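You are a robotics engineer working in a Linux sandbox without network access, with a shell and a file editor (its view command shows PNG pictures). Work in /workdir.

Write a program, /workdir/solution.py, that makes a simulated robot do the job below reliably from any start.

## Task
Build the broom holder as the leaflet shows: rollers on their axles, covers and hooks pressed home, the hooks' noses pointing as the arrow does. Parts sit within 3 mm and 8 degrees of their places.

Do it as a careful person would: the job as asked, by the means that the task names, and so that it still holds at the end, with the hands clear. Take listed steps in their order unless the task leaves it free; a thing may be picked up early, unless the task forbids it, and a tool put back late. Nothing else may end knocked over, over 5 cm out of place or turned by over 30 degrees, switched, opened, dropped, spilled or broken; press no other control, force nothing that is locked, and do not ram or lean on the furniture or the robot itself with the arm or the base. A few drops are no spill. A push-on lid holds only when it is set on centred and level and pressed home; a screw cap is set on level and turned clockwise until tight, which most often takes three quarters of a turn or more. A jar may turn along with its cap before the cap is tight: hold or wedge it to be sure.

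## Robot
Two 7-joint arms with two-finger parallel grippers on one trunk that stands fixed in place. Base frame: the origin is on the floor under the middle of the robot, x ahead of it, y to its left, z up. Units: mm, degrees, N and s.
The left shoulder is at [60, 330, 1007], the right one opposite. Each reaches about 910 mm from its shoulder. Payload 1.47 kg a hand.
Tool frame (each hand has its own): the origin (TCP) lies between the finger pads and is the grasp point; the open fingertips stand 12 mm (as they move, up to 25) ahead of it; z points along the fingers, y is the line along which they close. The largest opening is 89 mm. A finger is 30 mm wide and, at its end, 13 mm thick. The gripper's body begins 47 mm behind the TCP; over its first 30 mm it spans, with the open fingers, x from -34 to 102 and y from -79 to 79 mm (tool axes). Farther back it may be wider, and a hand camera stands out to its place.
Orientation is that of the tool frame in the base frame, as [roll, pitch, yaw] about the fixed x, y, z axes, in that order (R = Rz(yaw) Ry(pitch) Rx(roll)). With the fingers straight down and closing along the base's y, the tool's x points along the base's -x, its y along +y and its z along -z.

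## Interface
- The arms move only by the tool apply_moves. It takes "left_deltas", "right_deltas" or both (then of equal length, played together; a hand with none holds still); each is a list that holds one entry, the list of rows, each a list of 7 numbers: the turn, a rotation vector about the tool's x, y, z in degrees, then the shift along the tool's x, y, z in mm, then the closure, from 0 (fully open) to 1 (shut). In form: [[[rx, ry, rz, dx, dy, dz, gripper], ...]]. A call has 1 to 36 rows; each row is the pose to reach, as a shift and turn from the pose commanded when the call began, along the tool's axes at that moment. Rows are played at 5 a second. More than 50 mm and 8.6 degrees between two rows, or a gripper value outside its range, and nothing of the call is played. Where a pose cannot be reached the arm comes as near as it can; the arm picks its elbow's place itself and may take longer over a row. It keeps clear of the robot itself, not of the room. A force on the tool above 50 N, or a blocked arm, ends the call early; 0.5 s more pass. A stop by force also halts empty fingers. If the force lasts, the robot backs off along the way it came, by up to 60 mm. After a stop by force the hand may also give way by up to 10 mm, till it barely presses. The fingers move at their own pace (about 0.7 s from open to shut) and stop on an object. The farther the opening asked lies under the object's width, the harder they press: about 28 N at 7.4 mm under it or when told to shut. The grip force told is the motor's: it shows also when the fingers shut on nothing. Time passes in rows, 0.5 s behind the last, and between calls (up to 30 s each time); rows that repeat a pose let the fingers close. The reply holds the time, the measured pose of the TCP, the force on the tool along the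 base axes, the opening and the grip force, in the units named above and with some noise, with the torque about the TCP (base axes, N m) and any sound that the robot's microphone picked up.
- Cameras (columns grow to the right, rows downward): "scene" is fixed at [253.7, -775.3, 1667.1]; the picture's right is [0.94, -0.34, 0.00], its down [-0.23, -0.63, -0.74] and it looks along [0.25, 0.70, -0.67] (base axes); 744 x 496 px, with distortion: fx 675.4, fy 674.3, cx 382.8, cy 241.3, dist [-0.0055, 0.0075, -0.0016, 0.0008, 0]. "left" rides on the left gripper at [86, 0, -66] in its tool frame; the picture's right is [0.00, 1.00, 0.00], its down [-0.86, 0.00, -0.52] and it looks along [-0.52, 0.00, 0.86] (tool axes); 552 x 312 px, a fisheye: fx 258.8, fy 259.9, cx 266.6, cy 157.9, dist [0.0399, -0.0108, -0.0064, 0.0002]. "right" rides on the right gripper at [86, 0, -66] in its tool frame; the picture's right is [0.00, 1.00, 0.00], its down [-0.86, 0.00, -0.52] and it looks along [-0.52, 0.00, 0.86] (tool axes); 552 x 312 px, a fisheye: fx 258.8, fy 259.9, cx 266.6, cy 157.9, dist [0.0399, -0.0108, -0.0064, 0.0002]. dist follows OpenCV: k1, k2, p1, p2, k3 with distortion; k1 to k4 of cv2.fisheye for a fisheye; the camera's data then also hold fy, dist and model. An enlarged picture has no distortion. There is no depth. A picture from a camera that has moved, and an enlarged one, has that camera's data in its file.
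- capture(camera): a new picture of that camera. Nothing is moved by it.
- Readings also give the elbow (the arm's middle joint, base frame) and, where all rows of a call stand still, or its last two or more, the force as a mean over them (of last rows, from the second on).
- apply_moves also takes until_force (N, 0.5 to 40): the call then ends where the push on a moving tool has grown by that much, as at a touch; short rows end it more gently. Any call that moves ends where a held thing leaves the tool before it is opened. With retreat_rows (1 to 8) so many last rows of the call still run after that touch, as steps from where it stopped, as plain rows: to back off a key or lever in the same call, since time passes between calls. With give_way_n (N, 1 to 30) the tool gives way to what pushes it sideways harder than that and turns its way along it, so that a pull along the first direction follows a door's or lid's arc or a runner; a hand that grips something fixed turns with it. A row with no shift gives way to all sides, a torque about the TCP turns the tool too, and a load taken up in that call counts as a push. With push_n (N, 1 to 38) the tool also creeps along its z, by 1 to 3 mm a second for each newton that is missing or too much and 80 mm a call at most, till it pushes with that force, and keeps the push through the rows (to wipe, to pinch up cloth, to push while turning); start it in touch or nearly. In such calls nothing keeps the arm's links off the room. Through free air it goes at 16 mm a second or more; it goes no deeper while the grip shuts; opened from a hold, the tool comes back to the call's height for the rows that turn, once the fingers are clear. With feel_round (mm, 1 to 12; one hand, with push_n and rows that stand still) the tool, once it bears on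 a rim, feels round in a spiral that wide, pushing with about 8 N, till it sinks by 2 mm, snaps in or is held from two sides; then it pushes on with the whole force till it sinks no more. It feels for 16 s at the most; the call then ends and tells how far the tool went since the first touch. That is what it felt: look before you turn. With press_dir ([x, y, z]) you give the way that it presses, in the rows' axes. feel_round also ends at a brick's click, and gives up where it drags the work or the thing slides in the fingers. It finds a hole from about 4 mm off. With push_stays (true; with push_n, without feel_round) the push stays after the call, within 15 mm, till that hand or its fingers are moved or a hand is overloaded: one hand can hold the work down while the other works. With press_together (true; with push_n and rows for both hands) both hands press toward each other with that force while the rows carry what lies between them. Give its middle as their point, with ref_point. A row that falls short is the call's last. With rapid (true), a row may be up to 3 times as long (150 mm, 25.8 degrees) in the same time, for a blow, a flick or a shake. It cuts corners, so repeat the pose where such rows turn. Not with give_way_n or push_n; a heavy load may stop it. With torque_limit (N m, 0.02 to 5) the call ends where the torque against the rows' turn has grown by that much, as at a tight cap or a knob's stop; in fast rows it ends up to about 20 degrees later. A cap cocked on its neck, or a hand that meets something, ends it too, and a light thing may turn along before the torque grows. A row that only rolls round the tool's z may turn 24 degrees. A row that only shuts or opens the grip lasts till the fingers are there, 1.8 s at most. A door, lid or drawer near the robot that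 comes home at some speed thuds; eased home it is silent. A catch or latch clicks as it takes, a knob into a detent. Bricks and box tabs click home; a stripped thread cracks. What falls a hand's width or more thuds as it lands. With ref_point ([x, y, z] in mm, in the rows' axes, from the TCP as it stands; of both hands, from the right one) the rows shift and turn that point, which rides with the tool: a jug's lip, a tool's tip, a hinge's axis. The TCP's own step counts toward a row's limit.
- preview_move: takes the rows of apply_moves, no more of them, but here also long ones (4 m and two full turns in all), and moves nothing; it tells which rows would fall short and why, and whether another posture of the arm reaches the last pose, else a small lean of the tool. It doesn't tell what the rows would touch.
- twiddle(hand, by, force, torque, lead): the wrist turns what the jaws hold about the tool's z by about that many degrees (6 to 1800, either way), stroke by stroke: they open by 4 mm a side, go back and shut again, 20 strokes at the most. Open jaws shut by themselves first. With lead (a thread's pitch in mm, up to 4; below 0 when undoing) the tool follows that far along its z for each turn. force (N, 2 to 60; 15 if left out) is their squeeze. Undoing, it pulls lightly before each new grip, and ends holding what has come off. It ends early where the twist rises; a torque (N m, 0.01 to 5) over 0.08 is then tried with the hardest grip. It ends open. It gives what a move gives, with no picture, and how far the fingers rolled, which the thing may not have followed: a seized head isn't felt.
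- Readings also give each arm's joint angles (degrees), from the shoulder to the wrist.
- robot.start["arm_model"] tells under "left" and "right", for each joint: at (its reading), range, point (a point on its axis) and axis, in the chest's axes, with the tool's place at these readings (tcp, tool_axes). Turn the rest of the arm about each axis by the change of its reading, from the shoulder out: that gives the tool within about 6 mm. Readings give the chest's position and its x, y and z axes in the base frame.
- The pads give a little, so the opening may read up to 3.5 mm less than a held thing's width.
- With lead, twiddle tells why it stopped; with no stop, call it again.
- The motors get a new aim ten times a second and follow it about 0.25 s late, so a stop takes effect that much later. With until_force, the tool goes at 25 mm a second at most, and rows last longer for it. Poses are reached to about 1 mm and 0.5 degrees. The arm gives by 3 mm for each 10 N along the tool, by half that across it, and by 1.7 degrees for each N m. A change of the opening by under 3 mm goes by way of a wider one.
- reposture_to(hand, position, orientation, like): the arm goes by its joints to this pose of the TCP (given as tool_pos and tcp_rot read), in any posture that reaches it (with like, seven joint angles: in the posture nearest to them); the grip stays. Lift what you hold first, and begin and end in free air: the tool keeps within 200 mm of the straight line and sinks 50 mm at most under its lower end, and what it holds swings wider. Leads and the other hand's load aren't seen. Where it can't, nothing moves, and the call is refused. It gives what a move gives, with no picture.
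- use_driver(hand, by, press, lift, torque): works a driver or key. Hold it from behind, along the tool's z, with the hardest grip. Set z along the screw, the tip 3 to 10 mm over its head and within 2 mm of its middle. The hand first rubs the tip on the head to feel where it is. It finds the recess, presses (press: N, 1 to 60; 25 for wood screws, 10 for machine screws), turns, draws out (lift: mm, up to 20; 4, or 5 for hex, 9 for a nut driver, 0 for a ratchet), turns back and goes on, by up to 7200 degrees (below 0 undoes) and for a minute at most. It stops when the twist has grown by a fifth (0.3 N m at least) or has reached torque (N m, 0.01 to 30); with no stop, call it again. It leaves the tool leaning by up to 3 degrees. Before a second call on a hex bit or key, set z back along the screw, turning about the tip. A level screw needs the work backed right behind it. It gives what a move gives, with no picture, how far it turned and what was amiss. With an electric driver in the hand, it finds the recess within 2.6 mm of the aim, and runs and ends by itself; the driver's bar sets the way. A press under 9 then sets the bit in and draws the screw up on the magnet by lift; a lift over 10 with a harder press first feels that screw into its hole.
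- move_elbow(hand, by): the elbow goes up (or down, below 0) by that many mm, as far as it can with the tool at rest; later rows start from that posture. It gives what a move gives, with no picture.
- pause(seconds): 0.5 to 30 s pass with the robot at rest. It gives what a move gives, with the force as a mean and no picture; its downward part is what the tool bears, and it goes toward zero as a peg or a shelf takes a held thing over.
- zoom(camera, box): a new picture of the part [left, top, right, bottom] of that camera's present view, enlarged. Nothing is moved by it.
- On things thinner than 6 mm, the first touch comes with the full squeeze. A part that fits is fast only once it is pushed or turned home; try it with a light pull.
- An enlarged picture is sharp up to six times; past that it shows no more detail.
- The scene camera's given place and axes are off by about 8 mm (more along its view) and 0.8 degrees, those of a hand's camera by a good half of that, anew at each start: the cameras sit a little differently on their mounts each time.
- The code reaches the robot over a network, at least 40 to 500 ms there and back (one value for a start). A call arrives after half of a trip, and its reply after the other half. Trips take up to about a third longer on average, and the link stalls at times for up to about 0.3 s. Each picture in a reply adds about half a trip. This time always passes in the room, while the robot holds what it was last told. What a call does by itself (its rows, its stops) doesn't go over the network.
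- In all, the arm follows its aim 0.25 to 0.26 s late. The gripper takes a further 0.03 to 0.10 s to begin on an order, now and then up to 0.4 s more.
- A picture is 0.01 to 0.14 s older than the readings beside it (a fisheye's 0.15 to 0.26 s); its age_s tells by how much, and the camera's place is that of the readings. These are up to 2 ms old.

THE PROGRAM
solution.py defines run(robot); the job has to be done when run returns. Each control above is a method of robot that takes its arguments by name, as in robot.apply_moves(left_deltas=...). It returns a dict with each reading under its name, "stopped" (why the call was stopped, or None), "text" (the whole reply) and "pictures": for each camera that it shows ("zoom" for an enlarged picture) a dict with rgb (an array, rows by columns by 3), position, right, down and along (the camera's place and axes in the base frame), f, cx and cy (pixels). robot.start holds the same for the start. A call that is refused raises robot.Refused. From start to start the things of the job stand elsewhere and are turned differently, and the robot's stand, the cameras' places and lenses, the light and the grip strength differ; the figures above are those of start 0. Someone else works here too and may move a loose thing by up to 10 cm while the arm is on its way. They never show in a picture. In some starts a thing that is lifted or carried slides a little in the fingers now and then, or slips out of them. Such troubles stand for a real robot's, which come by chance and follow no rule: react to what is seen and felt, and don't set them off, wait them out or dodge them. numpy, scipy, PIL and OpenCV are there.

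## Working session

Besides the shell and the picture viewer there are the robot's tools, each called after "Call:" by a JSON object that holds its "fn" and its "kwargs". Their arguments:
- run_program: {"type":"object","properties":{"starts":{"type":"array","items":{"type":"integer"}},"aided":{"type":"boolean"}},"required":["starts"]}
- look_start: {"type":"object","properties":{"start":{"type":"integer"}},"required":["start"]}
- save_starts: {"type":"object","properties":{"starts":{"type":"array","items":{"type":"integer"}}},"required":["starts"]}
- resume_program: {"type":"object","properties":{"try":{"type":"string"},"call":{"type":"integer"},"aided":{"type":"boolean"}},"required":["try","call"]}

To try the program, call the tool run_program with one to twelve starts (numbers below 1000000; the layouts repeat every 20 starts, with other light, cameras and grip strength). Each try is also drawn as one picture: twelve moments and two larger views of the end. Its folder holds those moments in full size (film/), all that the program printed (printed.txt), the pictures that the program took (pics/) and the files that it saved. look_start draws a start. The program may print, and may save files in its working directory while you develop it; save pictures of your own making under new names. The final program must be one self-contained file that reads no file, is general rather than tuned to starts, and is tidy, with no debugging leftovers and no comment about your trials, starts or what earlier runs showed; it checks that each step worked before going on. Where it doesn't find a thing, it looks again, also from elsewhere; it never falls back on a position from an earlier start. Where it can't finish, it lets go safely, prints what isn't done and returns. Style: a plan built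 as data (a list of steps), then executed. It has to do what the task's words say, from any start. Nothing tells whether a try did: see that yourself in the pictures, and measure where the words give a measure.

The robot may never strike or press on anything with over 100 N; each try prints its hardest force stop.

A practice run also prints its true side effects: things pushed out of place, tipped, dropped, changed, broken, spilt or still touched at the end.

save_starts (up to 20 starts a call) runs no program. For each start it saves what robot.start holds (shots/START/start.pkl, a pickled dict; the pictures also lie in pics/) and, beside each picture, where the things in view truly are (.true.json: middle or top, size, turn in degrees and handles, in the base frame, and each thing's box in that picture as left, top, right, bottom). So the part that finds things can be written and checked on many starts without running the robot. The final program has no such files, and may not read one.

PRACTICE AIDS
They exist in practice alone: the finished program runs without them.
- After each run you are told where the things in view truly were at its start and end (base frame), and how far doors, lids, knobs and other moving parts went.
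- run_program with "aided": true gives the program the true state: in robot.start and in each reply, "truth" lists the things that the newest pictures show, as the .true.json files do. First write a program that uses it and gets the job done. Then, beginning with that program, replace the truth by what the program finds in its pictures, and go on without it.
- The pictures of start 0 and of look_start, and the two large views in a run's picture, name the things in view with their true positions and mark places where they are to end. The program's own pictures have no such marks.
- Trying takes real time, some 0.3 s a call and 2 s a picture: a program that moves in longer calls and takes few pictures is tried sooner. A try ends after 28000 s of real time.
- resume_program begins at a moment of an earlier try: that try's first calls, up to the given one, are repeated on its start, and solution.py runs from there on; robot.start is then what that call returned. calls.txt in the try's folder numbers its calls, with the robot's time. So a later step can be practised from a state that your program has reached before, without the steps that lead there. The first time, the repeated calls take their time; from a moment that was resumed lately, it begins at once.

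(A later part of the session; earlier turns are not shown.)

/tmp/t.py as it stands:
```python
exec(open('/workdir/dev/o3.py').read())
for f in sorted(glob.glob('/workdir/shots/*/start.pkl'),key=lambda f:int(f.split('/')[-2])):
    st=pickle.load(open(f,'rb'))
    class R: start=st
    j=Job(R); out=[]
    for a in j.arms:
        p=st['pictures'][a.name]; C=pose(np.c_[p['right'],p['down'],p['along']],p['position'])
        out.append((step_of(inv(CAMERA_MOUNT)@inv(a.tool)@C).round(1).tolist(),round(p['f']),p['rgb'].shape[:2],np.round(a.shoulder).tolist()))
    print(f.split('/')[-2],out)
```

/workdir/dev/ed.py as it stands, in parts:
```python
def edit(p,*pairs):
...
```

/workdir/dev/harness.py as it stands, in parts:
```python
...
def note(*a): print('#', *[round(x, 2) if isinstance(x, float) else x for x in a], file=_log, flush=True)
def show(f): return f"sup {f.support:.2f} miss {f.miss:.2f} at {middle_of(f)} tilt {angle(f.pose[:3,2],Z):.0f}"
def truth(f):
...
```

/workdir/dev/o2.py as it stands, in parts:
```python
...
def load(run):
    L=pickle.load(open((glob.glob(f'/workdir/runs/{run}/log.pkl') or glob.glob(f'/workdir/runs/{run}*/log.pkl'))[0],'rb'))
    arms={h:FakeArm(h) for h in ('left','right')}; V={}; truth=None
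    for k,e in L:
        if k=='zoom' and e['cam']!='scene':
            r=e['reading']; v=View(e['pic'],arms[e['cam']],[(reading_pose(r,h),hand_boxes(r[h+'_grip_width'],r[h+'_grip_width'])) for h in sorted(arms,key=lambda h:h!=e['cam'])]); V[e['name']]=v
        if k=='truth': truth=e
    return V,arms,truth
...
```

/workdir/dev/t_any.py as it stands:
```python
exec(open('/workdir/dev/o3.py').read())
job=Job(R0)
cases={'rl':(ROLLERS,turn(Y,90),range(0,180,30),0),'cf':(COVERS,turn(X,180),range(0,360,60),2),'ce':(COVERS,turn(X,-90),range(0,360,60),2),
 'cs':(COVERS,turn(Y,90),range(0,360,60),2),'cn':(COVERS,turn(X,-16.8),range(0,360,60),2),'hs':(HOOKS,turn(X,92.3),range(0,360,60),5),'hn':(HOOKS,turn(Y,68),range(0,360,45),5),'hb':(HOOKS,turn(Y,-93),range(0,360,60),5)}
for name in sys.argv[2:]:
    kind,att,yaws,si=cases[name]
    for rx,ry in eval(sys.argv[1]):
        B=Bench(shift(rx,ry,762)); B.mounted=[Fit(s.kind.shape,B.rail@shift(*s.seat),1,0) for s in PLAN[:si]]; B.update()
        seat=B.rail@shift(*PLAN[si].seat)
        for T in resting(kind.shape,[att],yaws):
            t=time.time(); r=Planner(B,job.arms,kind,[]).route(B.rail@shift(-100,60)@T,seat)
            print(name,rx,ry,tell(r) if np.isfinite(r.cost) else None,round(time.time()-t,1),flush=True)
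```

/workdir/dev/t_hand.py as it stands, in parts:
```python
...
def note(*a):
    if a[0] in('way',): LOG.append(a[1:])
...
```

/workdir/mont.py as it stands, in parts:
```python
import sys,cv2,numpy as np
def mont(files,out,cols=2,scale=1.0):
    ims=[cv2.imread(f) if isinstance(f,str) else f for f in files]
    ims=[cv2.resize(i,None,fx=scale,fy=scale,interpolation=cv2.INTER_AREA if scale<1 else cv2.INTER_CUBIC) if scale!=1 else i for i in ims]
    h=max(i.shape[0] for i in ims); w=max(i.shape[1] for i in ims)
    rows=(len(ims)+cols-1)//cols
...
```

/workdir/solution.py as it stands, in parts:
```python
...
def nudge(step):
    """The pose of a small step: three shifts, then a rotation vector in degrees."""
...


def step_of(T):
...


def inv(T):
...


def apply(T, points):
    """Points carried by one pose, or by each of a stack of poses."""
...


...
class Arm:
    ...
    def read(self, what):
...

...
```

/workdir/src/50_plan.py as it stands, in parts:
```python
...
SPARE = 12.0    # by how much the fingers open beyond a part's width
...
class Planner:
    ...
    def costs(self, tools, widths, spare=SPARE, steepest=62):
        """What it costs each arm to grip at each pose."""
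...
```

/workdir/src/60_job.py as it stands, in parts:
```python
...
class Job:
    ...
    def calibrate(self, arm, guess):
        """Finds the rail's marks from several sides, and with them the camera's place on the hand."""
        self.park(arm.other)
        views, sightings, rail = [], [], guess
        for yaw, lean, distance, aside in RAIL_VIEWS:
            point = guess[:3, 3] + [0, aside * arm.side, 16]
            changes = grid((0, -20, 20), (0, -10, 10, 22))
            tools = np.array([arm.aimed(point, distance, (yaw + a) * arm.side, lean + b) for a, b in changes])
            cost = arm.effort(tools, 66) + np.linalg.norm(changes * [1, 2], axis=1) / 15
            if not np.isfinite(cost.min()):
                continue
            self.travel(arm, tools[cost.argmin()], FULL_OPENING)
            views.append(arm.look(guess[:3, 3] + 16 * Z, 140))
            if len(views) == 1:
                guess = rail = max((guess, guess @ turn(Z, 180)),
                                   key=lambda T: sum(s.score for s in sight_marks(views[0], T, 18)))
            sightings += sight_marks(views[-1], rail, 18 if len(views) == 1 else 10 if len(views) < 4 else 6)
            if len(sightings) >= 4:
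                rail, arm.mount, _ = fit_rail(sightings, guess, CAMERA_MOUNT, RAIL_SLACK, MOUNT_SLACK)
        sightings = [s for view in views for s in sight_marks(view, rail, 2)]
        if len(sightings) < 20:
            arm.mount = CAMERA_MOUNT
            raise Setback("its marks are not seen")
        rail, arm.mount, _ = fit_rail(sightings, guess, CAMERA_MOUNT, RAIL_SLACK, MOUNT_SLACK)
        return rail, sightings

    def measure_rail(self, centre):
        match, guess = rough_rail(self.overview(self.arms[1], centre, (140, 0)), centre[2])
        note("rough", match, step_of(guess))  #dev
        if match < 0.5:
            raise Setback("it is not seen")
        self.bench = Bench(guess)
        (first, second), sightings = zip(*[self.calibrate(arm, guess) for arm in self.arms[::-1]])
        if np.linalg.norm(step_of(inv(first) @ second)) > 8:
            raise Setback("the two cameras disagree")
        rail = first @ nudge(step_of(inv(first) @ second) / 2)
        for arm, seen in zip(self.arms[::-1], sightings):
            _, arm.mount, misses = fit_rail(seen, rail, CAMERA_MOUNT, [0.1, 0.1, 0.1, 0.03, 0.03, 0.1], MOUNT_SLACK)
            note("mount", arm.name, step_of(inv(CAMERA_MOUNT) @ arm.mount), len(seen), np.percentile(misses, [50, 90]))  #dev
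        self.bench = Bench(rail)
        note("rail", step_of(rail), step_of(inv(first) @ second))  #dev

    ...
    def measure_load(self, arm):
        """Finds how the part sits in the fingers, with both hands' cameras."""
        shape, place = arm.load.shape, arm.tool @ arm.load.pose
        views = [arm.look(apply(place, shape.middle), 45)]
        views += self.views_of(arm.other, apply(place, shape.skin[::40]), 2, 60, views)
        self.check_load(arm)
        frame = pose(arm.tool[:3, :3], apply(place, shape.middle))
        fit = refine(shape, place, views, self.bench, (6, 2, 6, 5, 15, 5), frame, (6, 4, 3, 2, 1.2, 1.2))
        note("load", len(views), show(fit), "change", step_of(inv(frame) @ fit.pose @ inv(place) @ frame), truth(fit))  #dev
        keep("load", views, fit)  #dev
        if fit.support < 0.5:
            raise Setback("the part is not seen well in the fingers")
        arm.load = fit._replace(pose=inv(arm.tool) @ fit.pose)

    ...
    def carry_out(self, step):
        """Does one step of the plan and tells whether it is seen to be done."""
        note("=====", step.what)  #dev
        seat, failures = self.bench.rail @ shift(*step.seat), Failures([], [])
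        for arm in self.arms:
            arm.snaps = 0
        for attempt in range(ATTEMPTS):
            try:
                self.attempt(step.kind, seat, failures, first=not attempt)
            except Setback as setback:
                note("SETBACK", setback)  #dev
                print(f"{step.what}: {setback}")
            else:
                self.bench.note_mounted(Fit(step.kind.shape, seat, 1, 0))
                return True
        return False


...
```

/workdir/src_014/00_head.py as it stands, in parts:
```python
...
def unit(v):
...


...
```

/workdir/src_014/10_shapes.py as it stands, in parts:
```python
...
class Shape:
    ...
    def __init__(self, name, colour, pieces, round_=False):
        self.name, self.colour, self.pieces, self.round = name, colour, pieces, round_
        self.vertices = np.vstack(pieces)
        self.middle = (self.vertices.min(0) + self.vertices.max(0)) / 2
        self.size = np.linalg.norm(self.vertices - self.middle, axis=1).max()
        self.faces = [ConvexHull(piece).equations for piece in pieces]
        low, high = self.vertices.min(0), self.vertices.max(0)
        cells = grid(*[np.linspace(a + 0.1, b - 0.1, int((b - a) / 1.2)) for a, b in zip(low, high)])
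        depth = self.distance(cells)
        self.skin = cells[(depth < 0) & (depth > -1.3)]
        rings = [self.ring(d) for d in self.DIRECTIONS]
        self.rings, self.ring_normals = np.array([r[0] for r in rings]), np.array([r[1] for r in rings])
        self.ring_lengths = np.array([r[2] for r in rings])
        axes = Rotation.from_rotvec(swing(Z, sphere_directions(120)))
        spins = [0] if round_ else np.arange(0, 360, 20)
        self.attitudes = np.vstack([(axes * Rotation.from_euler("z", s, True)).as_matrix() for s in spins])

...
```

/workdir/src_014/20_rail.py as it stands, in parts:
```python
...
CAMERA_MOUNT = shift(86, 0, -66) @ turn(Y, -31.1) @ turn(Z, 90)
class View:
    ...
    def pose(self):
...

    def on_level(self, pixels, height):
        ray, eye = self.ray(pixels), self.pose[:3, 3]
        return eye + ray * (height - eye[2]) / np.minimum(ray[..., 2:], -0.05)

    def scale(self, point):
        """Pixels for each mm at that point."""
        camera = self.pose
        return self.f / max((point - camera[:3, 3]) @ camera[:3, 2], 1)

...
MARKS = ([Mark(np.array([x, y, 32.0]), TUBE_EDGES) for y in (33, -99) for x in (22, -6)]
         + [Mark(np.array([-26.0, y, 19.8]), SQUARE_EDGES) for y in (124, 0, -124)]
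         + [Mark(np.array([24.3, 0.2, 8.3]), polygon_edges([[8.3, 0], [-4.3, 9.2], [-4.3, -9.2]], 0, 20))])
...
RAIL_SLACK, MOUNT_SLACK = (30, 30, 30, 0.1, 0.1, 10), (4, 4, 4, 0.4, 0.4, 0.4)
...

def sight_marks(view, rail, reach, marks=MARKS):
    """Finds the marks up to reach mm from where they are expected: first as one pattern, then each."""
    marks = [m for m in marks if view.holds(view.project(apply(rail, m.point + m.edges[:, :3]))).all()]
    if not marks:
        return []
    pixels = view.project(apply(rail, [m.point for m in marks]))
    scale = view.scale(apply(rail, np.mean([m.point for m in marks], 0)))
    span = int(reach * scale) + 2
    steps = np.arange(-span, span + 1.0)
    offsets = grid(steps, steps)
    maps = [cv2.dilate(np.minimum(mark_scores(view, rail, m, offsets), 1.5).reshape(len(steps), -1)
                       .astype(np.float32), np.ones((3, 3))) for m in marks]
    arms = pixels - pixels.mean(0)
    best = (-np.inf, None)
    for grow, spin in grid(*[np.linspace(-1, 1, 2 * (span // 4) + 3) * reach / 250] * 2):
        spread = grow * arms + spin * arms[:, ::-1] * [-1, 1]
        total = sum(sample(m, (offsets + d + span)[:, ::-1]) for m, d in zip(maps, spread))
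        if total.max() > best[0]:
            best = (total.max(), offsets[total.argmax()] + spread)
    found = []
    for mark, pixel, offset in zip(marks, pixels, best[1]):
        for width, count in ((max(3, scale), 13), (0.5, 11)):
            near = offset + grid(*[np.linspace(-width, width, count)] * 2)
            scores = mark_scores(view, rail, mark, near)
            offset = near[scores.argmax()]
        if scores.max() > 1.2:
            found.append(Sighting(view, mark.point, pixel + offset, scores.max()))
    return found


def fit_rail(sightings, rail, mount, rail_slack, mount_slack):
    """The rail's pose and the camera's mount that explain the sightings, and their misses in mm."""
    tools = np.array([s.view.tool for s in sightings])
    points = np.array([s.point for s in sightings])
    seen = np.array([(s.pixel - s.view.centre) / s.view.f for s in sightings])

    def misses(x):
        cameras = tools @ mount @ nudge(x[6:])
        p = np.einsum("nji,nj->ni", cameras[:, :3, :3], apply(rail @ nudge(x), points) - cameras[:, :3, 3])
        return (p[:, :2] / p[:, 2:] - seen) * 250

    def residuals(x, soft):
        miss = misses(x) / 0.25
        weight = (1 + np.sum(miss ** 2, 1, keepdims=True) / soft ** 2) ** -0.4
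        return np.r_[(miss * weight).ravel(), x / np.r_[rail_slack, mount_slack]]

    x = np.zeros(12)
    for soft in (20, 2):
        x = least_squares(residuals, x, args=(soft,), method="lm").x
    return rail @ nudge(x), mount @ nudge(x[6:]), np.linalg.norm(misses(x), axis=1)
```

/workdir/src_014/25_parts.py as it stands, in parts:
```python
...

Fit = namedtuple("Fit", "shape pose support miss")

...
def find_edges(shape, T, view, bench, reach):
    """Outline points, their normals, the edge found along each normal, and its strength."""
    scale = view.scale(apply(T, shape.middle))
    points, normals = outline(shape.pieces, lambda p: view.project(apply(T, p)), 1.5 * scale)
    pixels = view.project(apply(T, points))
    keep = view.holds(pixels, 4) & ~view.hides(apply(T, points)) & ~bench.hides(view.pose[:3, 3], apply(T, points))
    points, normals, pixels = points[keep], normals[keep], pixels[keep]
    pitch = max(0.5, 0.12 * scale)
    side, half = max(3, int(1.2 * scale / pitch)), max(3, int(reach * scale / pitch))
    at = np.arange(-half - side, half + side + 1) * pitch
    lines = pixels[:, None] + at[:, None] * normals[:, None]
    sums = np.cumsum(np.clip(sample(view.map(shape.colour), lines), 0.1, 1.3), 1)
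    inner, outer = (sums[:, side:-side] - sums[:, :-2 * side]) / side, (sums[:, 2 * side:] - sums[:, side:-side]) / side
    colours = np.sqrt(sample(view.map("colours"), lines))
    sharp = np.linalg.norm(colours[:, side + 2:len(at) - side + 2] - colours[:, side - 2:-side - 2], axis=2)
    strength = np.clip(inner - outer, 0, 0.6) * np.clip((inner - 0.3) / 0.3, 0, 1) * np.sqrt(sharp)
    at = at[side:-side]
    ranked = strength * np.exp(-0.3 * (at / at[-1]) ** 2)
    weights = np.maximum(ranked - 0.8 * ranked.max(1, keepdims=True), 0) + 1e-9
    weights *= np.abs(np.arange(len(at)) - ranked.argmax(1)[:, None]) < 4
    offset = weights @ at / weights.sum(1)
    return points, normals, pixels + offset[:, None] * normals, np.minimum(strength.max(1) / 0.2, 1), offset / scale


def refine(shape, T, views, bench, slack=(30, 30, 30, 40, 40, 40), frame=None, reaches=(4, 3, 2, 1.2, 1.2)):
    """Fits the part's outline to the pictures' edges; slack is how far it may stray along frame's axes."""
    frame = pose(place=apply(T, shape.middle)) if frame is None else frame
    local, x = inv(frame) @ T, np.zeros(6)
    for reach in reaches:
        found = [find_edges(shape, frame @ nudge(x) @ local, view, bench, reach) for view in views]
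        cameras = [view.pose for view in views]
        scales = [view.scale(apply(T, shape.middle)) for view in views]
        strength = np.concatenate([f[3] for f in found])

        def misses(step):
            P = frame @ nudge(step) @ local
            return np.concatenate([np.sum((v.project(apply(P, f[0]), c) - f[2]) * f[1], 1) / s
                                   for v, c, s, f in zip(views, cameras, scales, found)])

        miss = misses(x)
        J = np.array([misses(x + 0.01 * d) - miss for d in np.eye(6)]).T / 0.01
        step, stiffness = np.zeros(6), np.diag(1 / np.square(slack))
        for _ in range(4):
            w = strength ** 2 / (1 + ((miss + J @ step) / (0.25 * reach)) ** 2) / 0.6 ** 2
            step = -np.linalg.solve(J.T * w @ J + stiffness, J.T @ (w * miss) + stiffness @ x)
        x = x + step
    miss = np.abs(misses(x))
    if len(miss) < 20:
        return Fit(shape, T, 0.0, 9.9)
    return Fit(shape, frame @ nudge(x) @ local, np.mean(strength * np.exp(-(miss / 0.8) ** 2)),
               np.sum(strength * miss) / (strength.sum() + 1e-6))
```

```bash
cd /workdir; python /tmp/t.py | tail -5; python - <<'E'
import json,glob
for s in (0,1020,1,1021,2,5002):
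    d=json.load(open(f'/workdir/shots/{s}/pics/000_scene.true.json'))
    d=d if isinstance(d,list) else d.get('things',d)
    print(s,[(t['name'].split()[-1],[round(v) for v in t['centre']]) for t in d][:8])
E
python mont.py 2>/dev/null; python - <<'E'
import cv2,numpy as np
ims=[cv2.resize(cv2.imread(f'/workdir/shots/{s}/pics/000_scene.png'),(420,280)) for s in (0,1020,1021,5002,77003,900004)]
cv2.imwrite('/tmp/a.png',np.vstack([np.hstack(ims[:3]),np.hstack(ims[3:])]))
E
```

```text
1020 [([0.0, -0.1, -0.3, -0.0, -0.0, 0.1], 259, (312, 552), [60.0, 330.0, 1007.0]), ([0.4, -1.1, -0.4, -0.0, -0.0, 0.1], 259, (312, 552), [60.0, -330.0, 1007.0])]
1021 [([-0.1, -0.4, -0.6, 0.0, -0.0, 0.0], 259, (312, 552), [60.0, 330.0, 1007.0]), ([1.0, -0.4, -0.5, -0.0, -0.0, 0.0], 259, (312, 552), [60.0, -330.0, 1007.0])]
5002 [([-0.2, -0.1, -0.4, -0.0, 0.0, 0.0], 259, (312, 552), [60.0, 330.0, 1007.0]), ([0.9, -1.0, -0.3, -0.1, 0.0, 0.0], 259, (312, 552), [60.0, -330.0, 1007.0])]
77003 [([0.0, -0.1, -0.4, -0.1, -0.1, -0.1], 259, (312, 552), [60.0, 330.0, 1007.0]), ([-0.6, -0.7, -0.8, -0.1, -0.1, -0.1], 259, (312, 552), [60.0, -330.0, 1007.0])]
900004 [([0.0, -0.5, -0.5, 0.1, -0.0, 0.1], 259, (312, 552), [60.0, 330.0, 1007.0]), ([0.1, 0.1, 2.0, 0.1, -0.0, 0.1], 259, (312, 552), [60.0, -330.0, 1007.0])]
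0 [('roller', [494, 348, 773]), ('roller', [638, 200, 773]), ('cover', [697, 250, 768]), ('cover', [538, 423, 756]), ('hook', [549, -201, 769]), ('hook', [674, -210, 769]), ('hook', [677, -253, 769]), ('board', [595, 20, 763])]
1020 [('roller', [494, 348, 773]), ('roller', [638, 200, 773]), ('cover', [697, 250, 768]), ('cover', [538, 423, 756]), ('hook', [549, -201, 769]), ('hook', [674, -210, 769]), ('hook', [677, -253, 769]), ('board', [595, 20, 763])]
1 [('roller', [738, 372, 773]), ('roller', [722, 286, 773]), ('cover', [533, 287, 763]), ('cover', [558, 417, 756]), ('hook', [558, -197, 769]), ('hook', [614, -31, 769]), ('hook', [719, -315, 769]), ('board', [645, 20, 763])]
1021 [('roller', [738, 372, 773]), ('roller', [722, 286, 773]), ('cover', [533, 287, 763]), ('cover', [558, 417, 756]), ('hook', [558, -197, 769]), ('hook', [614, -31, 769]), ('hook', [719, -315, 769]), ('board', [645, 20, 763])]
2 [('roller', [623, 295, 773]), ('roller', [771, 260, 766]), ('cover', [538, 464, 768]), ('cover', [792, 353, 765]), ('hook', [536, 98, 769]), ('hook', [738, -175, 769]), ('hook', [613, -67, 769])]
5002 [('roller', [623, 295, 773]), ('roller', [771, 260, 766]), ('cover', [538, 464, 768]), ('cover', [792, 353, 765]), ('hook', [536, 98, 769]), ('hook', [738, -175, 769]), ('hook', [613, -67, 769]), ('board', [645, 120, 763])]
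```

View /tmp/a.png

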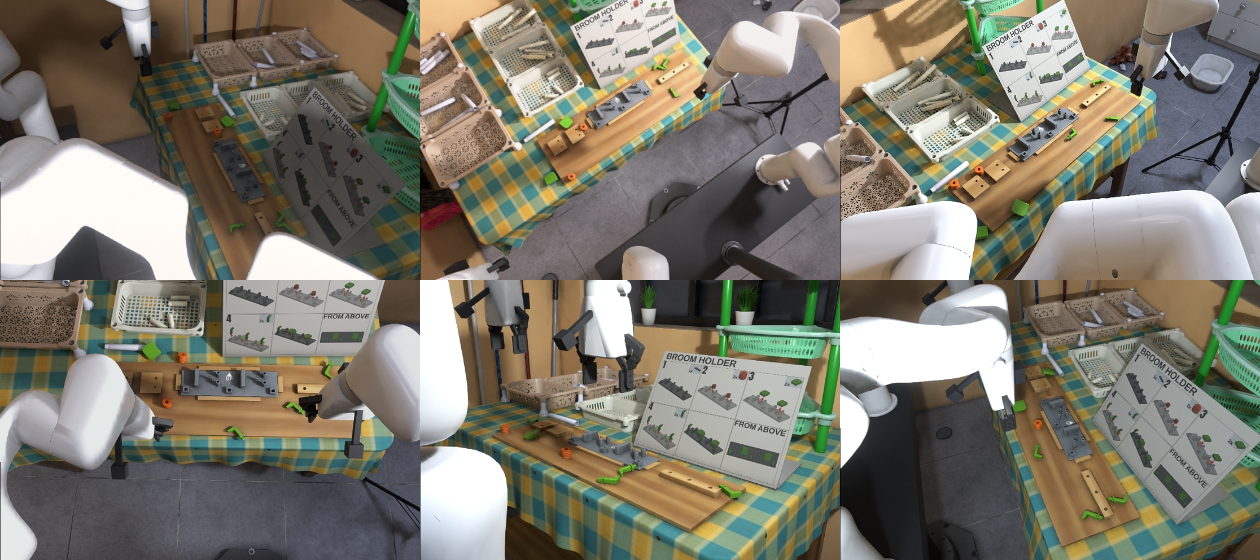

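```bash
cd /workdir; ls runs/00*/pics | head -30; ls pics | head -30; python - <<'E'
import cv2,numpy as np
im=cv2.imread('/workdir/shots/77003/pics/000_scene.png'); c=im[130:390,390:710]
cv2.imwrite('/tmp/a.png',cv2.resize(c,None,fx=3.5,fy=3.5,interpolation=cv2.INTER_CUBIC))
E
```

```text
ls: cannot access 'runs/00*/pics': No such file or directory
```

View /tmp/a.png

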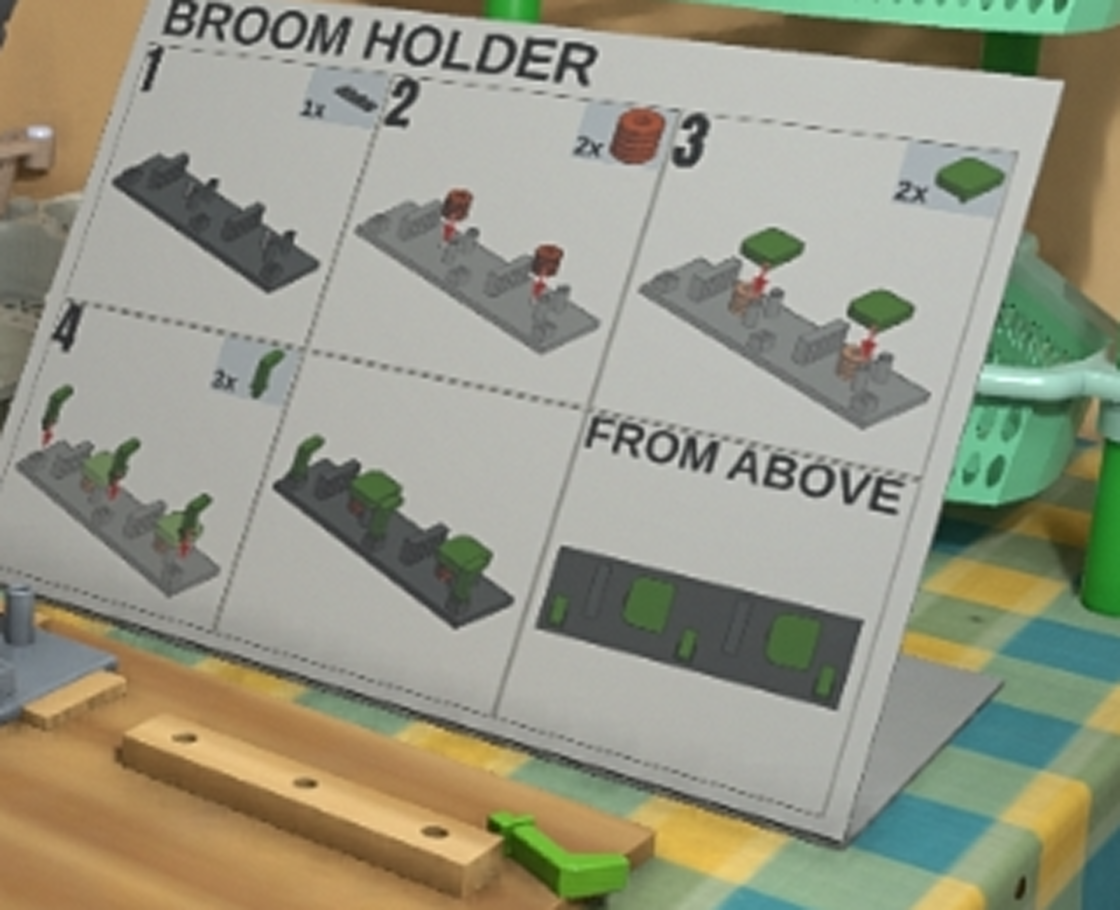

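```bash
cd /workdir; cat > /tmp/e.py <<'E'
exec(open('/workdir/dev/ed.py').read())
edit('25_parts.py',
('''Fit = namedtuple("Fit", "shape pose support miss")''','''Fit = namedtuple("Fit", "shape pose support")    # support: the share of its outline that the pictures bear out'''),
("""    frame = pose(place=apply(T, shape.middle)) if frame is None else frame
""","""    if not views:
        return Fit(shape, T, 0.0)
    frame = pose(place=apply(T, shape.middle)) if frame is None else frame
"""),
(("    miss = np.abs(misses(x))\n","@@END"),"") if False else
("""    miss = np.abs(misses(x))
    if len(miss) < 20:
        return Fit(shape, T, 0.0, 9.9)
    return Fit(shape, frame @ nudge(x) @ local, np.mean(strength * np.exp(-(miss / 0.8) ** 2)),
               np.sum(strength * miss) / (strength.sum() + 1e-6))
""","""    if len(strength) < 20:
        return Fit(shape, T, 0.0)
    return Fit(shape, frame @ nudge(x) @ local, np.mean(strength * np.exp(-(misses(x) / 0.8) ** 2)))
"""),
("""np.minimum(strength.max(1) / 0.2, 1), offset / scale""","""np.minimum(strength.max(1) / 0.2, 1)"""))
edit('20_rail.py',
("""that explain the sightings, and their misses in mm.""","""that explain the sightings."""),
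("""mount @ nudge(x[6:]), np.linalg.norm(misses(x), axis=1)""","""mount @ nudge(x[6:])"""),
("def sight_marks(view, rail, reach, marks=MARKS):","def sight_marks(view, rail, reach):"),
("    marks = [m for m in marks if view","    marks = [m for m in MARKS if view"),
("def fit_rail(sightings, rail, mount, rail_slack, mount_slack):","def fit_rail(sightings, rail, rail_slack=RAIL_SLACK):"),
("cameras = tools @ mount @ nudge(x[6:])","cameras = tools @ CAMERA_MOUNT @ nudge(x[6:])"),
("np.r_[rail_slack, mount_slack]","np.r_[rail_slack, MOUNT_SLACK]"),
("return rail @ nudge(x), mount @","return rail @ nudge(x), CAMERA_MOUNT @"))
edit('60_job.py',
("""                rail, arm.mount, _ = fit_rail(sightings, guess, CAMERA_MOUNT, RAIL_SLACK, MOUNT_SLACK)
        sightings""","""                rail, arm.mount = fit_rail(sightings, guess)
        sightings"""),
("""        rail, arm.mount, _ = fit_rail(sightings, guess, CAMERA_MOUNT, RAIL_SLACK, MOUNT_SLACK)
        return""","""        rail, arm.mount = fit_rail(sightings, guess)
        return"""),
("""            _, arm.mount, misses = fit_rail(seen, rail, CAMERA_MOUNT, [0.1, 0.1, 0.1, 0.03, 0.03, 0.1], MOUNT_SLACK)
            note("mount", arm.name, step_of(inv(CAMERA_MOUNT) @ arm.mount), len(seen), np.percentile(misses, [50, 90]))  #dev
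""","""            arm.mount = fit_rail(seen, rail, (0.1, 0.1, 0.1, 0.03, 0.03, 0.1))[1]
            note("mount", arm.name, step_of(inv(CAMERA_MOUNT) @ arm.mount), len(seen))  #dev
"""),
("Fit(step.kind.shape, seat, 1, 0)","Fit(step.kind.shape, seat, 1.0)"))
E
python /tmp/e.py; sed -i 's/ miss {f.miss:.2f} / miss 0 /' dev/harness.py; sed -i 's/,1,0)/,1)/g' dev/o3.py dev/t_any.py dev/t_hand.py; ./build.sh final; python -m pyflakes solution.py; awk 'length>120{print FILENAME": "FNR": "length": "$0}' solution.py; python - <<'E'
import ast,re
src=open('/workdir/solution.py').read(); t=ast.parse(src)
names=[n.name for n in ast.walk(t) if isinstance(n,(ast.FunctionDef,ast.ClassDef))]+[x.id for n in t.body if isinstance(n,ast.Assign) for tt in n.targets for x in ast.walk(tt) if isinstance(x,ast.Name)]
print([n for n in names if len(re.findall(r'\b'+n+r'\b',src))<2])
print([n for n in set(re.findall(r'self\.(\w+)',src)) if len(re.findall(r'\.'+n+r'\b',src))<2])
E
```

```text
1615 solution.py
solution.py: 884: 122:             middle = [lens["cx"], lens["cy"]] + lens["f"] * off_axis * (1 + lens["dist"][0] * off_axis ** 2) * unit(p[:2])
solution.py: 961: 121:     grasps(Y, -Z, 26, [(0, 0, 13, 0), (0, 0, 17, 0.6), (0, 0, 21.5, 2.5)], (0, 15, 30, 45, 55, -15, -30, -45), signs=[1])
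solution.py: 1048: 122:         cost = self.costs(tools.reshape(-1, 4, 4), np.broadcast_to(kind.widths, tools.shape[:3]).ravel(), SPARE, steepest)
solution.py: 1507: 122:         fit = refine(kind.shape, moved(seat, Z), views, self.bench, (3, 3, 8, 10, 10, 10), reaches=(6, 4, 3, 2, 1.2, 1.2))
['run', 'on_level']
['survey', 'check_seat', 'examine', 'fetch', 'calibrate', 'find_part', 'ring', 'size', 'hand_over', 'put_in', 'attempt', 'bring', 'measure_rail', 'identify', 'meetings', 'route', 'press_home']
python3.13: No module named pyflakes
```

```bash
cd /workdir; cat > /tmp/e.py <<'E'
exec(open('/workdir/dev/ed.py').read())
edit('20_rail.py',(("    def on_level","    def scale"),""))
edit('10_shapes.py',("        self.size = np.linalg.norm(self.vertices - self.middle, axis=1).max()\n",""))
edit('40_arm.py',
("""            middle = [lens["cx"], lens["cy"]] + lens["f"] * off_axis * (1 + lens["dist"][0] * off_axis ** 2) * unit(p[:2])
""","""            bent = off_axis * (1 + lens["dist"][0] * off_axis ** 2)
            middle = [lens["cx"], lens["cy"]] + lens["f"] * bent * unit(p[:2])
"""))
edit('50_plan.py',
("""(0, 0, 21.5, 2.5)], (0, 15, 30, 45, 55, -15, -30, -45), signs=[1])""","""(0, 0, 21.5, 2.5)],
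           (0, 15, 30, 45, 55, -15, -30, -45), signs=[1])"""),
("""        cost = self.costs(tools.reshape(-1, 4, 4), np.broadcast_to(kind.widths, tools.shape[:3]).ravel(), SPARE, steepest)
""","""        widths = np.broadcast_to(kind.widths, tools.shape[:3]).ravel()
        cost = self.costs(tools.reshape(-1, 4, 4), widths, SPARE, steepest)
"""))
edit('60_job.py',
("""(3, 3, 8, 10, 10, 10), reaches=(6, 4, 3, 2, 1.2, 1.2))""","""(3, 3, 8, 10, 10, 10), reaches=FAR_REACHES)"""),
("""frame, (6, 4, 3, 2, 1.2, 1.2))""","""frame, FAR_REACHES)"""))
edit('25_parts.py',
("""the pictures bear out
""","""the pictures bear out
REACHES = (4, 3, 2, 1.2, 1.2)                    # how far from the outline each round of a fit looks for edges
FAR_REACHES = (6, *REACHES)
"""),("reaches=(4, 3, 2, 1.2, 1.2)):","reaches=REACHES):"))
E
python /tmp/e.py; grep -n "\.size\b" src/*.py dev/harness.py; ./build.sh dev
```

```text
1693 solution.py
```

Call:
{"fn": "run_program", "kwargs": {"starts": [100,101,102,103,117,118,108,109], "aided": true}}

```text
start 100: the program ran to its end; ended at 966 s after 388 calls; force stops 0; side effects: none; picture: runs/017_start100/film.png
truly, at the start (base frame, mm): orange roller middle [494.0, 348.0, 773.0], turned -32.0 degrees; orange roller middle [638.0, 200.0, 773.0], turned -74.0 degrees; green roller cover middle [697.0, 250.0, 768.0], turned 17.0 degrees; green roller cover middle [538.0, 423.0, 756.0], turned 177.0 degrees; green hook middle [549.0, -201.0, 769.0], turned -8.0 degrees; green hook middle [674.0, -210.0, 769.0], turned -146.0 degrees; green hook middle [677.0, -253.0, 769.0], turned -72.0 degrees; holder kit board middle [595.0, 20.0, 763.0], turned -90.0 degrees; holder rail middle [640.0, 20.0, 778.0], turned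 -90.0 degrees
truly, at the end (base frame, mm): orange roller middle [646.0, 73.0, 781.0], turned -19.0 degrees; orange roller middle [646.0, -59.0, 781.0], turned -75.0 degrees; green roller cover middle [645.0, -69.0, 795.0], turned -90.0 degrees; green roller cover middle [646.0, 63.0, 794.0], turned -90.0 degrees; green hook middle [619.0, 143.0, 796.0], turned -89.0 degrees; green hook middle [619.0, -105.0, 796.0], turned -89.0 degrees; green hook middle [619.0, 19.0, 796.0], turned -89.0 degrees; bell foot middle [732.0, 471.0, 781.0], turned -91.0 degrees; white post middle [735.0, 360.0, 759.0], turned -178.0 degrees
the left roller on its axle: the part is no longer where it was

start 101: the program ran to its end; ended at 1064 s after 501 calls; force stops 0; side effects: none; picture: runs/017_start101/film.png
truly, at the start (base frame, mm): orange roller middle [738.0, 372.0, 773.0], turned -179.0 degrees; orange roller middle [722.0, 286.0, 773.0], turned -119.0 degrees; green roller cover middle [533.0, 287.0, 763.0], turned -68.0 degrees; green roller cover middle [558.0, 417.0, 756.0], turned 146.0 degrees; green hook middle [558.0, -197.0, 769.0], turned 34.0 degrees; green hook middle [614.0, -31.0, 769.0], turned 88.0 degrees; green hook middle [719.0, -315.0, 769.0], turned -123.0 degrees; holder kit board middle [645.0, 20.0, 763.0], turned -90.0 degrees; holder rail middle [690.0, 20.0, 778.0], turned -90.0 degrees; white post middle [785.0, 360.0, 759.0], turned -178.0 degrees
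truly, at the end (base frame, mm): orange roller middle [698.0, 73.0, 781.0], turned 102.0 degrees; orange roller middle [698.0, -59.0, 781.0], turned -103.0 degrees; green roller cover middle [697.0, 64.0, 794.0], turned -90.0 degrees; green roller cover middle [698.0, -68.0, 794.0], turned -90.0 degrees; green hook middle [671.0, 19.0, 796.0], turned -90.0 degrees; green hook middle [670.0, 143.0, 797.0], turned -93.0 degrees; green hook middle [671.0, -105.0, 796.0], turned -88.0 degrees; bell foot middle [782.0, 471.0, 781.0], turned -91.0 degrees
the left roller on its axle: the part does not sit as it should
the middle hook pressed home: the part is not in the fingers

start 102: the program ran to its end; ended at 864 s after 395 calls; force stops 0; side effects: none; picture: runs/017_start102/film.png
truly, at the start (base frame, mm): orange roller middle [623.0, 295.0, 773.0], turned 72.0 degrees; orange roller middle [771.0, 260.0, 766.0], turned -103.0 degrees; green roller cover middle [538.0, 464.0, 768.0], turned -148.0 degrees; green roller cover middle [792.0, 353.0, 765.0], turned -55.0 degrees; green hook middle [536.0, 98.0, 769.0], turned -132.0 degrees; green hook middle [738.0, -175.0, 769.0], turned -29.0 degrees; green hook middle [613.0, -67.0, 769.0], turned -133.0 degrees; bell foot middle [782.0, 571.0, 781.0], turned -91.0 degrees; white post middle [805.0, 421.0, 759.0], turned -1.0 degrees
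truly, at the end (base frame, mm): orange roller middle [699.0, 175.0, 781.0], turned -48.0 degrees; orange roller middle [699.0, 43.0, 781.0], turned 171.0 degrees; green roller cover middle [699.0, 165.0, 794.0], turned -90.0 degrees; green roller cover middle [699.0, 33.0, 795.0], turned -90.0 degrees; green hook middle [671.0, 245.0, 796.0], turned -88.0 degrees; green hook middle [673.0, -3.0, 796.0], turned -88.0 degrees; green hook middle [672.0, 121.0, 797.0], turned -91.0 degrees
the middle hook pressed home: the part is no longer where it was

start 103: the program ran to its end; ended at 895 s after 364 calls; force stops 0; side effects: none; picture: runs/017_start103/film.png
truly, at the start (base frame, mm): orange roller middle [536.0, 133.0, 773.0], turned -20.0 degrees; orange roller middle [523.0, 425.0, 773.0], turned -21.0 degrees; green roller cover middle [644.0, 455.0, 763.0], turned -18.0 degrees; green roller cover middle [553.0, 321.0, 768.0], turned -43.0 degrees; green hook middle [654.0, -285.0, 769.0], turned 67.0 degrees; green hook middle [575.0, -57.0, 771.0], turned -29.0 degrees; green hook middle [512.0, -54.0, 769.0], turned 124.0 degrees; holder kit board middle [595.0, 70.0, 763.0], turned -90.0 degrees; holder rail middle [640.0, 70.0, 778.0], turned -90.0 degrees
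truly, at the end (base frame, mm): orange roller middle [646.0, -7.0, 781.0], turned -33.0 degrees; orange roller middle [646.0, 124.0, 781.0], turned -101.0 degrees; green roller cover middle [647.0, 115.0, 795.0], turned -91.0 degrees; green roller cover middle [646.0, -17.0, 794.0], turned -90.0 degrees; green hook middle [619.0, -53.0, 796.0], turned -90.0 degrees; green hook middle [619.0, 71.0, 796.0], turned -91.0 degrees; green hook middle [620.0, 195.0, 796.0], turned -91.0 degrees; bell foot middle [732.0, 521.0, 781.0], turned -91.0 degrees; white post middle [735.0, 410.0, 759.0], turned -178.0 degrees

start 117: the program ran to its end; ended at 858 s after 382 calls; force stops 0; side effects: none; picture: runs/017_start117/film.png
truly, at the start (base frame, mm): orange roller middle [462.0, 107.0, 773.0], turned 39.0 degrees; orange roller middle [465.0, 323.0, 773.0], turned -95.0 degrees; green roller cover middle [498.0, 393.0, 768.0], turned 40.0 degrees; green roller cover middle [672.0, 369.0, 770.0], turned -154.0 degrees; green hook middle [465.0, -47.0, 769.0], turned -112.0 degrees; green hook middle [525.0, -271.0, 769.0], turned 144.0 degrees; green hook middle [521.0, -104.0, 769.0], turned 91.0 degrees; holder kit board middle [545.0, 70.0, 763.0], turned -90.0 degrees; holder rail middle [590.0, 70.0, 778.0], turned -90.0 degrees; holder leaflet middle [799.0, -142.0, 883.0], turned -96.0 degrees
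truly, at the end (base frame, mm): orange roller middle [598.0, -8.0, 781.0], turned 178.0 degrees; orange roller middle [597.0, 124.0, 781.0], turned -84.0 degrees; green roller cover middle [597.0, 115.0, 794.0], turned -90.0 degrees; green roller cover middle [598.0, -17.0, 794.0], turned -89.0 degrees; green hook middle [569.0, 194.0, 797.0], turned -90.0 degrees; green hook middle [571.0, -54.0, 796.0], turned -88.0 degrees; green hook middle [570.0, 70.0, 796.0], turned -89.0 degrees; bell foot middle [682.0, 521.0, 781.0], turned -91.0 degrees; white post middle [685.0, 410.0, 759.0], turned -178.0 degrees
the right hook pressed home: the part is not in the fingers

start 118: the program ran to its end; ended at 1198 s after 517 calls; force stops 0; side effects: none; picture: runs/017_start118/film.png
truly, at the start (base frame, mm): orange roller middle [622.0, 392.0, 773.0], turned -54.0 degrees; orange roller middle [589.0, 82.0, 773.0], turned -53.0 degrees; green roller cover middle [736.0, 326.0, 768.0], turned 174.0 degrees; green roller cover middle [543.0, 175.0, 766.0], turned 99.0 degrees; green hook middle [589.0, -140.0, 769.0], turned 19.0 degrees; green hook middle [554.0, -64.0, 769.0], turned 115.0 degrees; green hook middle [597.0, -206.0, 769.0], turned -65.0 degrees
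truly, at the end (base frame, mm): orange roller middle [698.0, 174.0, 781.0], turned -166.0 degrees; orange roller middle [698.0, 42.0, 781.0], turned 55.0 degrees; green roller cover middle [698.0, 164.0, 794.0], turned -90.0 degrees; green roller cover middle [699.0, 33.0, 794.0], turned -90.0 degrees; green hook middle [671.0, 120.0, 797.0], turned -91.0 degrees; green hook middle [671.0, 244.0, 796.0], turned -90.0 degrees; green hook middle [672.0, -4.0, 796.0], turned -91.0 degrees
the middle hook pressed home: there is no free way for the right hand
the right hook pressed home: the part is not seen well in the fingers
the right hook pressed home: the part is no longer where it was

start 108: the program ran to its end; ended at 1120 s after 512 calls; force stops 0; side effects: none; picture: runs/017_start108/film.png
truly, at the start (base frame, mm): orange roller middle [541.0, 154.0, 773.0], turned 71.0 degrees; orange roller middle [726.0, 109.0, 762.0], turned -86.0 degrees; green roller cover middle [571.0, 366.0, 757.0], turned -46.0 degrees; green roller cover middle [487.0, 343.0, 763.0], turned 7.0 degrees; green hook middle [680.0, -275.0, 769.0], turned 89.0 degrees; green hook middle [557.0, -429.0, 757.0], turned -99.0 degrees; green hook middle [478.0, -96.0, 765.0], turned 0.0 degrees; holder kit board middle [595.0, -30.0, 763.0], turned -90.0 degrees; holder rail middle [640.0, -30.0, 778.0], turned -90.0 degrees; white post middle [735.0, 310.0, 759.0], turned -178.0 degrees; bell foot middle [732.0, 421.0, 781.0], turned -91.0 degrees; holder leaflet middle [848.0, -207.0, 883.0], turned -91.0 degrees
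truly, at the end (base frame, mm): orange roller middle [648.0, 23.0, 781.0], turned 169.0 degrees; orange roller middle [648.0, -109.0, 781.0], turned 55.0 degrees; green roller cover middle [648.0, -118.0, 794.0], turned -89.0 degrees; green roller cover middle [648.0, 14.0, 794.0], turned -90.0 degrees; green hook middle [620.0, -32.0, 797.0], turned -90.0 degrees; green hook middle [622.0, -155.0, 796.0], turned -90.0 degrees; green hook middle [621.0, 93.0, 797.0], turned -90.0 degrees; bell foot middle [732.0, 421.0, 781.0], turned -91.0 degrees; white post middle [735.0, 310.0, 759.0], turned -178.0 degrees
the left roller on its axle: the part does not sit as it should
the left cover pressed home: the part is not in the fingers
the right hook pressed home: the part is no longer where it was

start 109: the program ran to its end; ended at 999 s after 385 calls; force stops 0; side effects: none; picture: runs/017_start109/film.png
truly, at the start (base frame, mm): orange roller middle [636.0, 247.0, 773.0], turned -109.0 degrees; orange roller middle [639.0, 356.0, 766.0], turned -61.0 degrees; green roller cover middle [634.0, 91.0, 768.0], turned 172.0 degrees; green roller cover middle [583.0, -52.0, 764.0], turned -82.0 degrees; green hook middle [657.0, -100.0, 769.0], turned -177.0 degrees; green hook middle [779.0, -417.0, 761.0], turned -19.0 degrees; green hook middle [665.0, -402.0, 768.0], turned 23.0 degrees; holder kit board middle [695.0, -30.0, 763.0], turned -90.0 degrees; holder rail middle [740.0, -30.0, 778.0], turned -90.0 degrees
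truly, at the end (base frame, mm): orange roller middle [747.0, -107.0, 781.0], turned -99.0 degrees; orange roller middle [748.0, 25.0, 781.0], turned 150.0 degrees; green roller cover middle [748.0, 15.0, 794.0], turned -90.0 degrees; green roller cover middle [747.0, -117.0, 794.0], turned -90.0 degrees; green hook middle [721.0, 95.0, 796.0], turned -92.0 degrees; green hook middle [720.0, -153.0, 797.0], turned -94.0 degrees; green hook middle [721.0, -29.0, 796.0], turned -89.0 degrees
```

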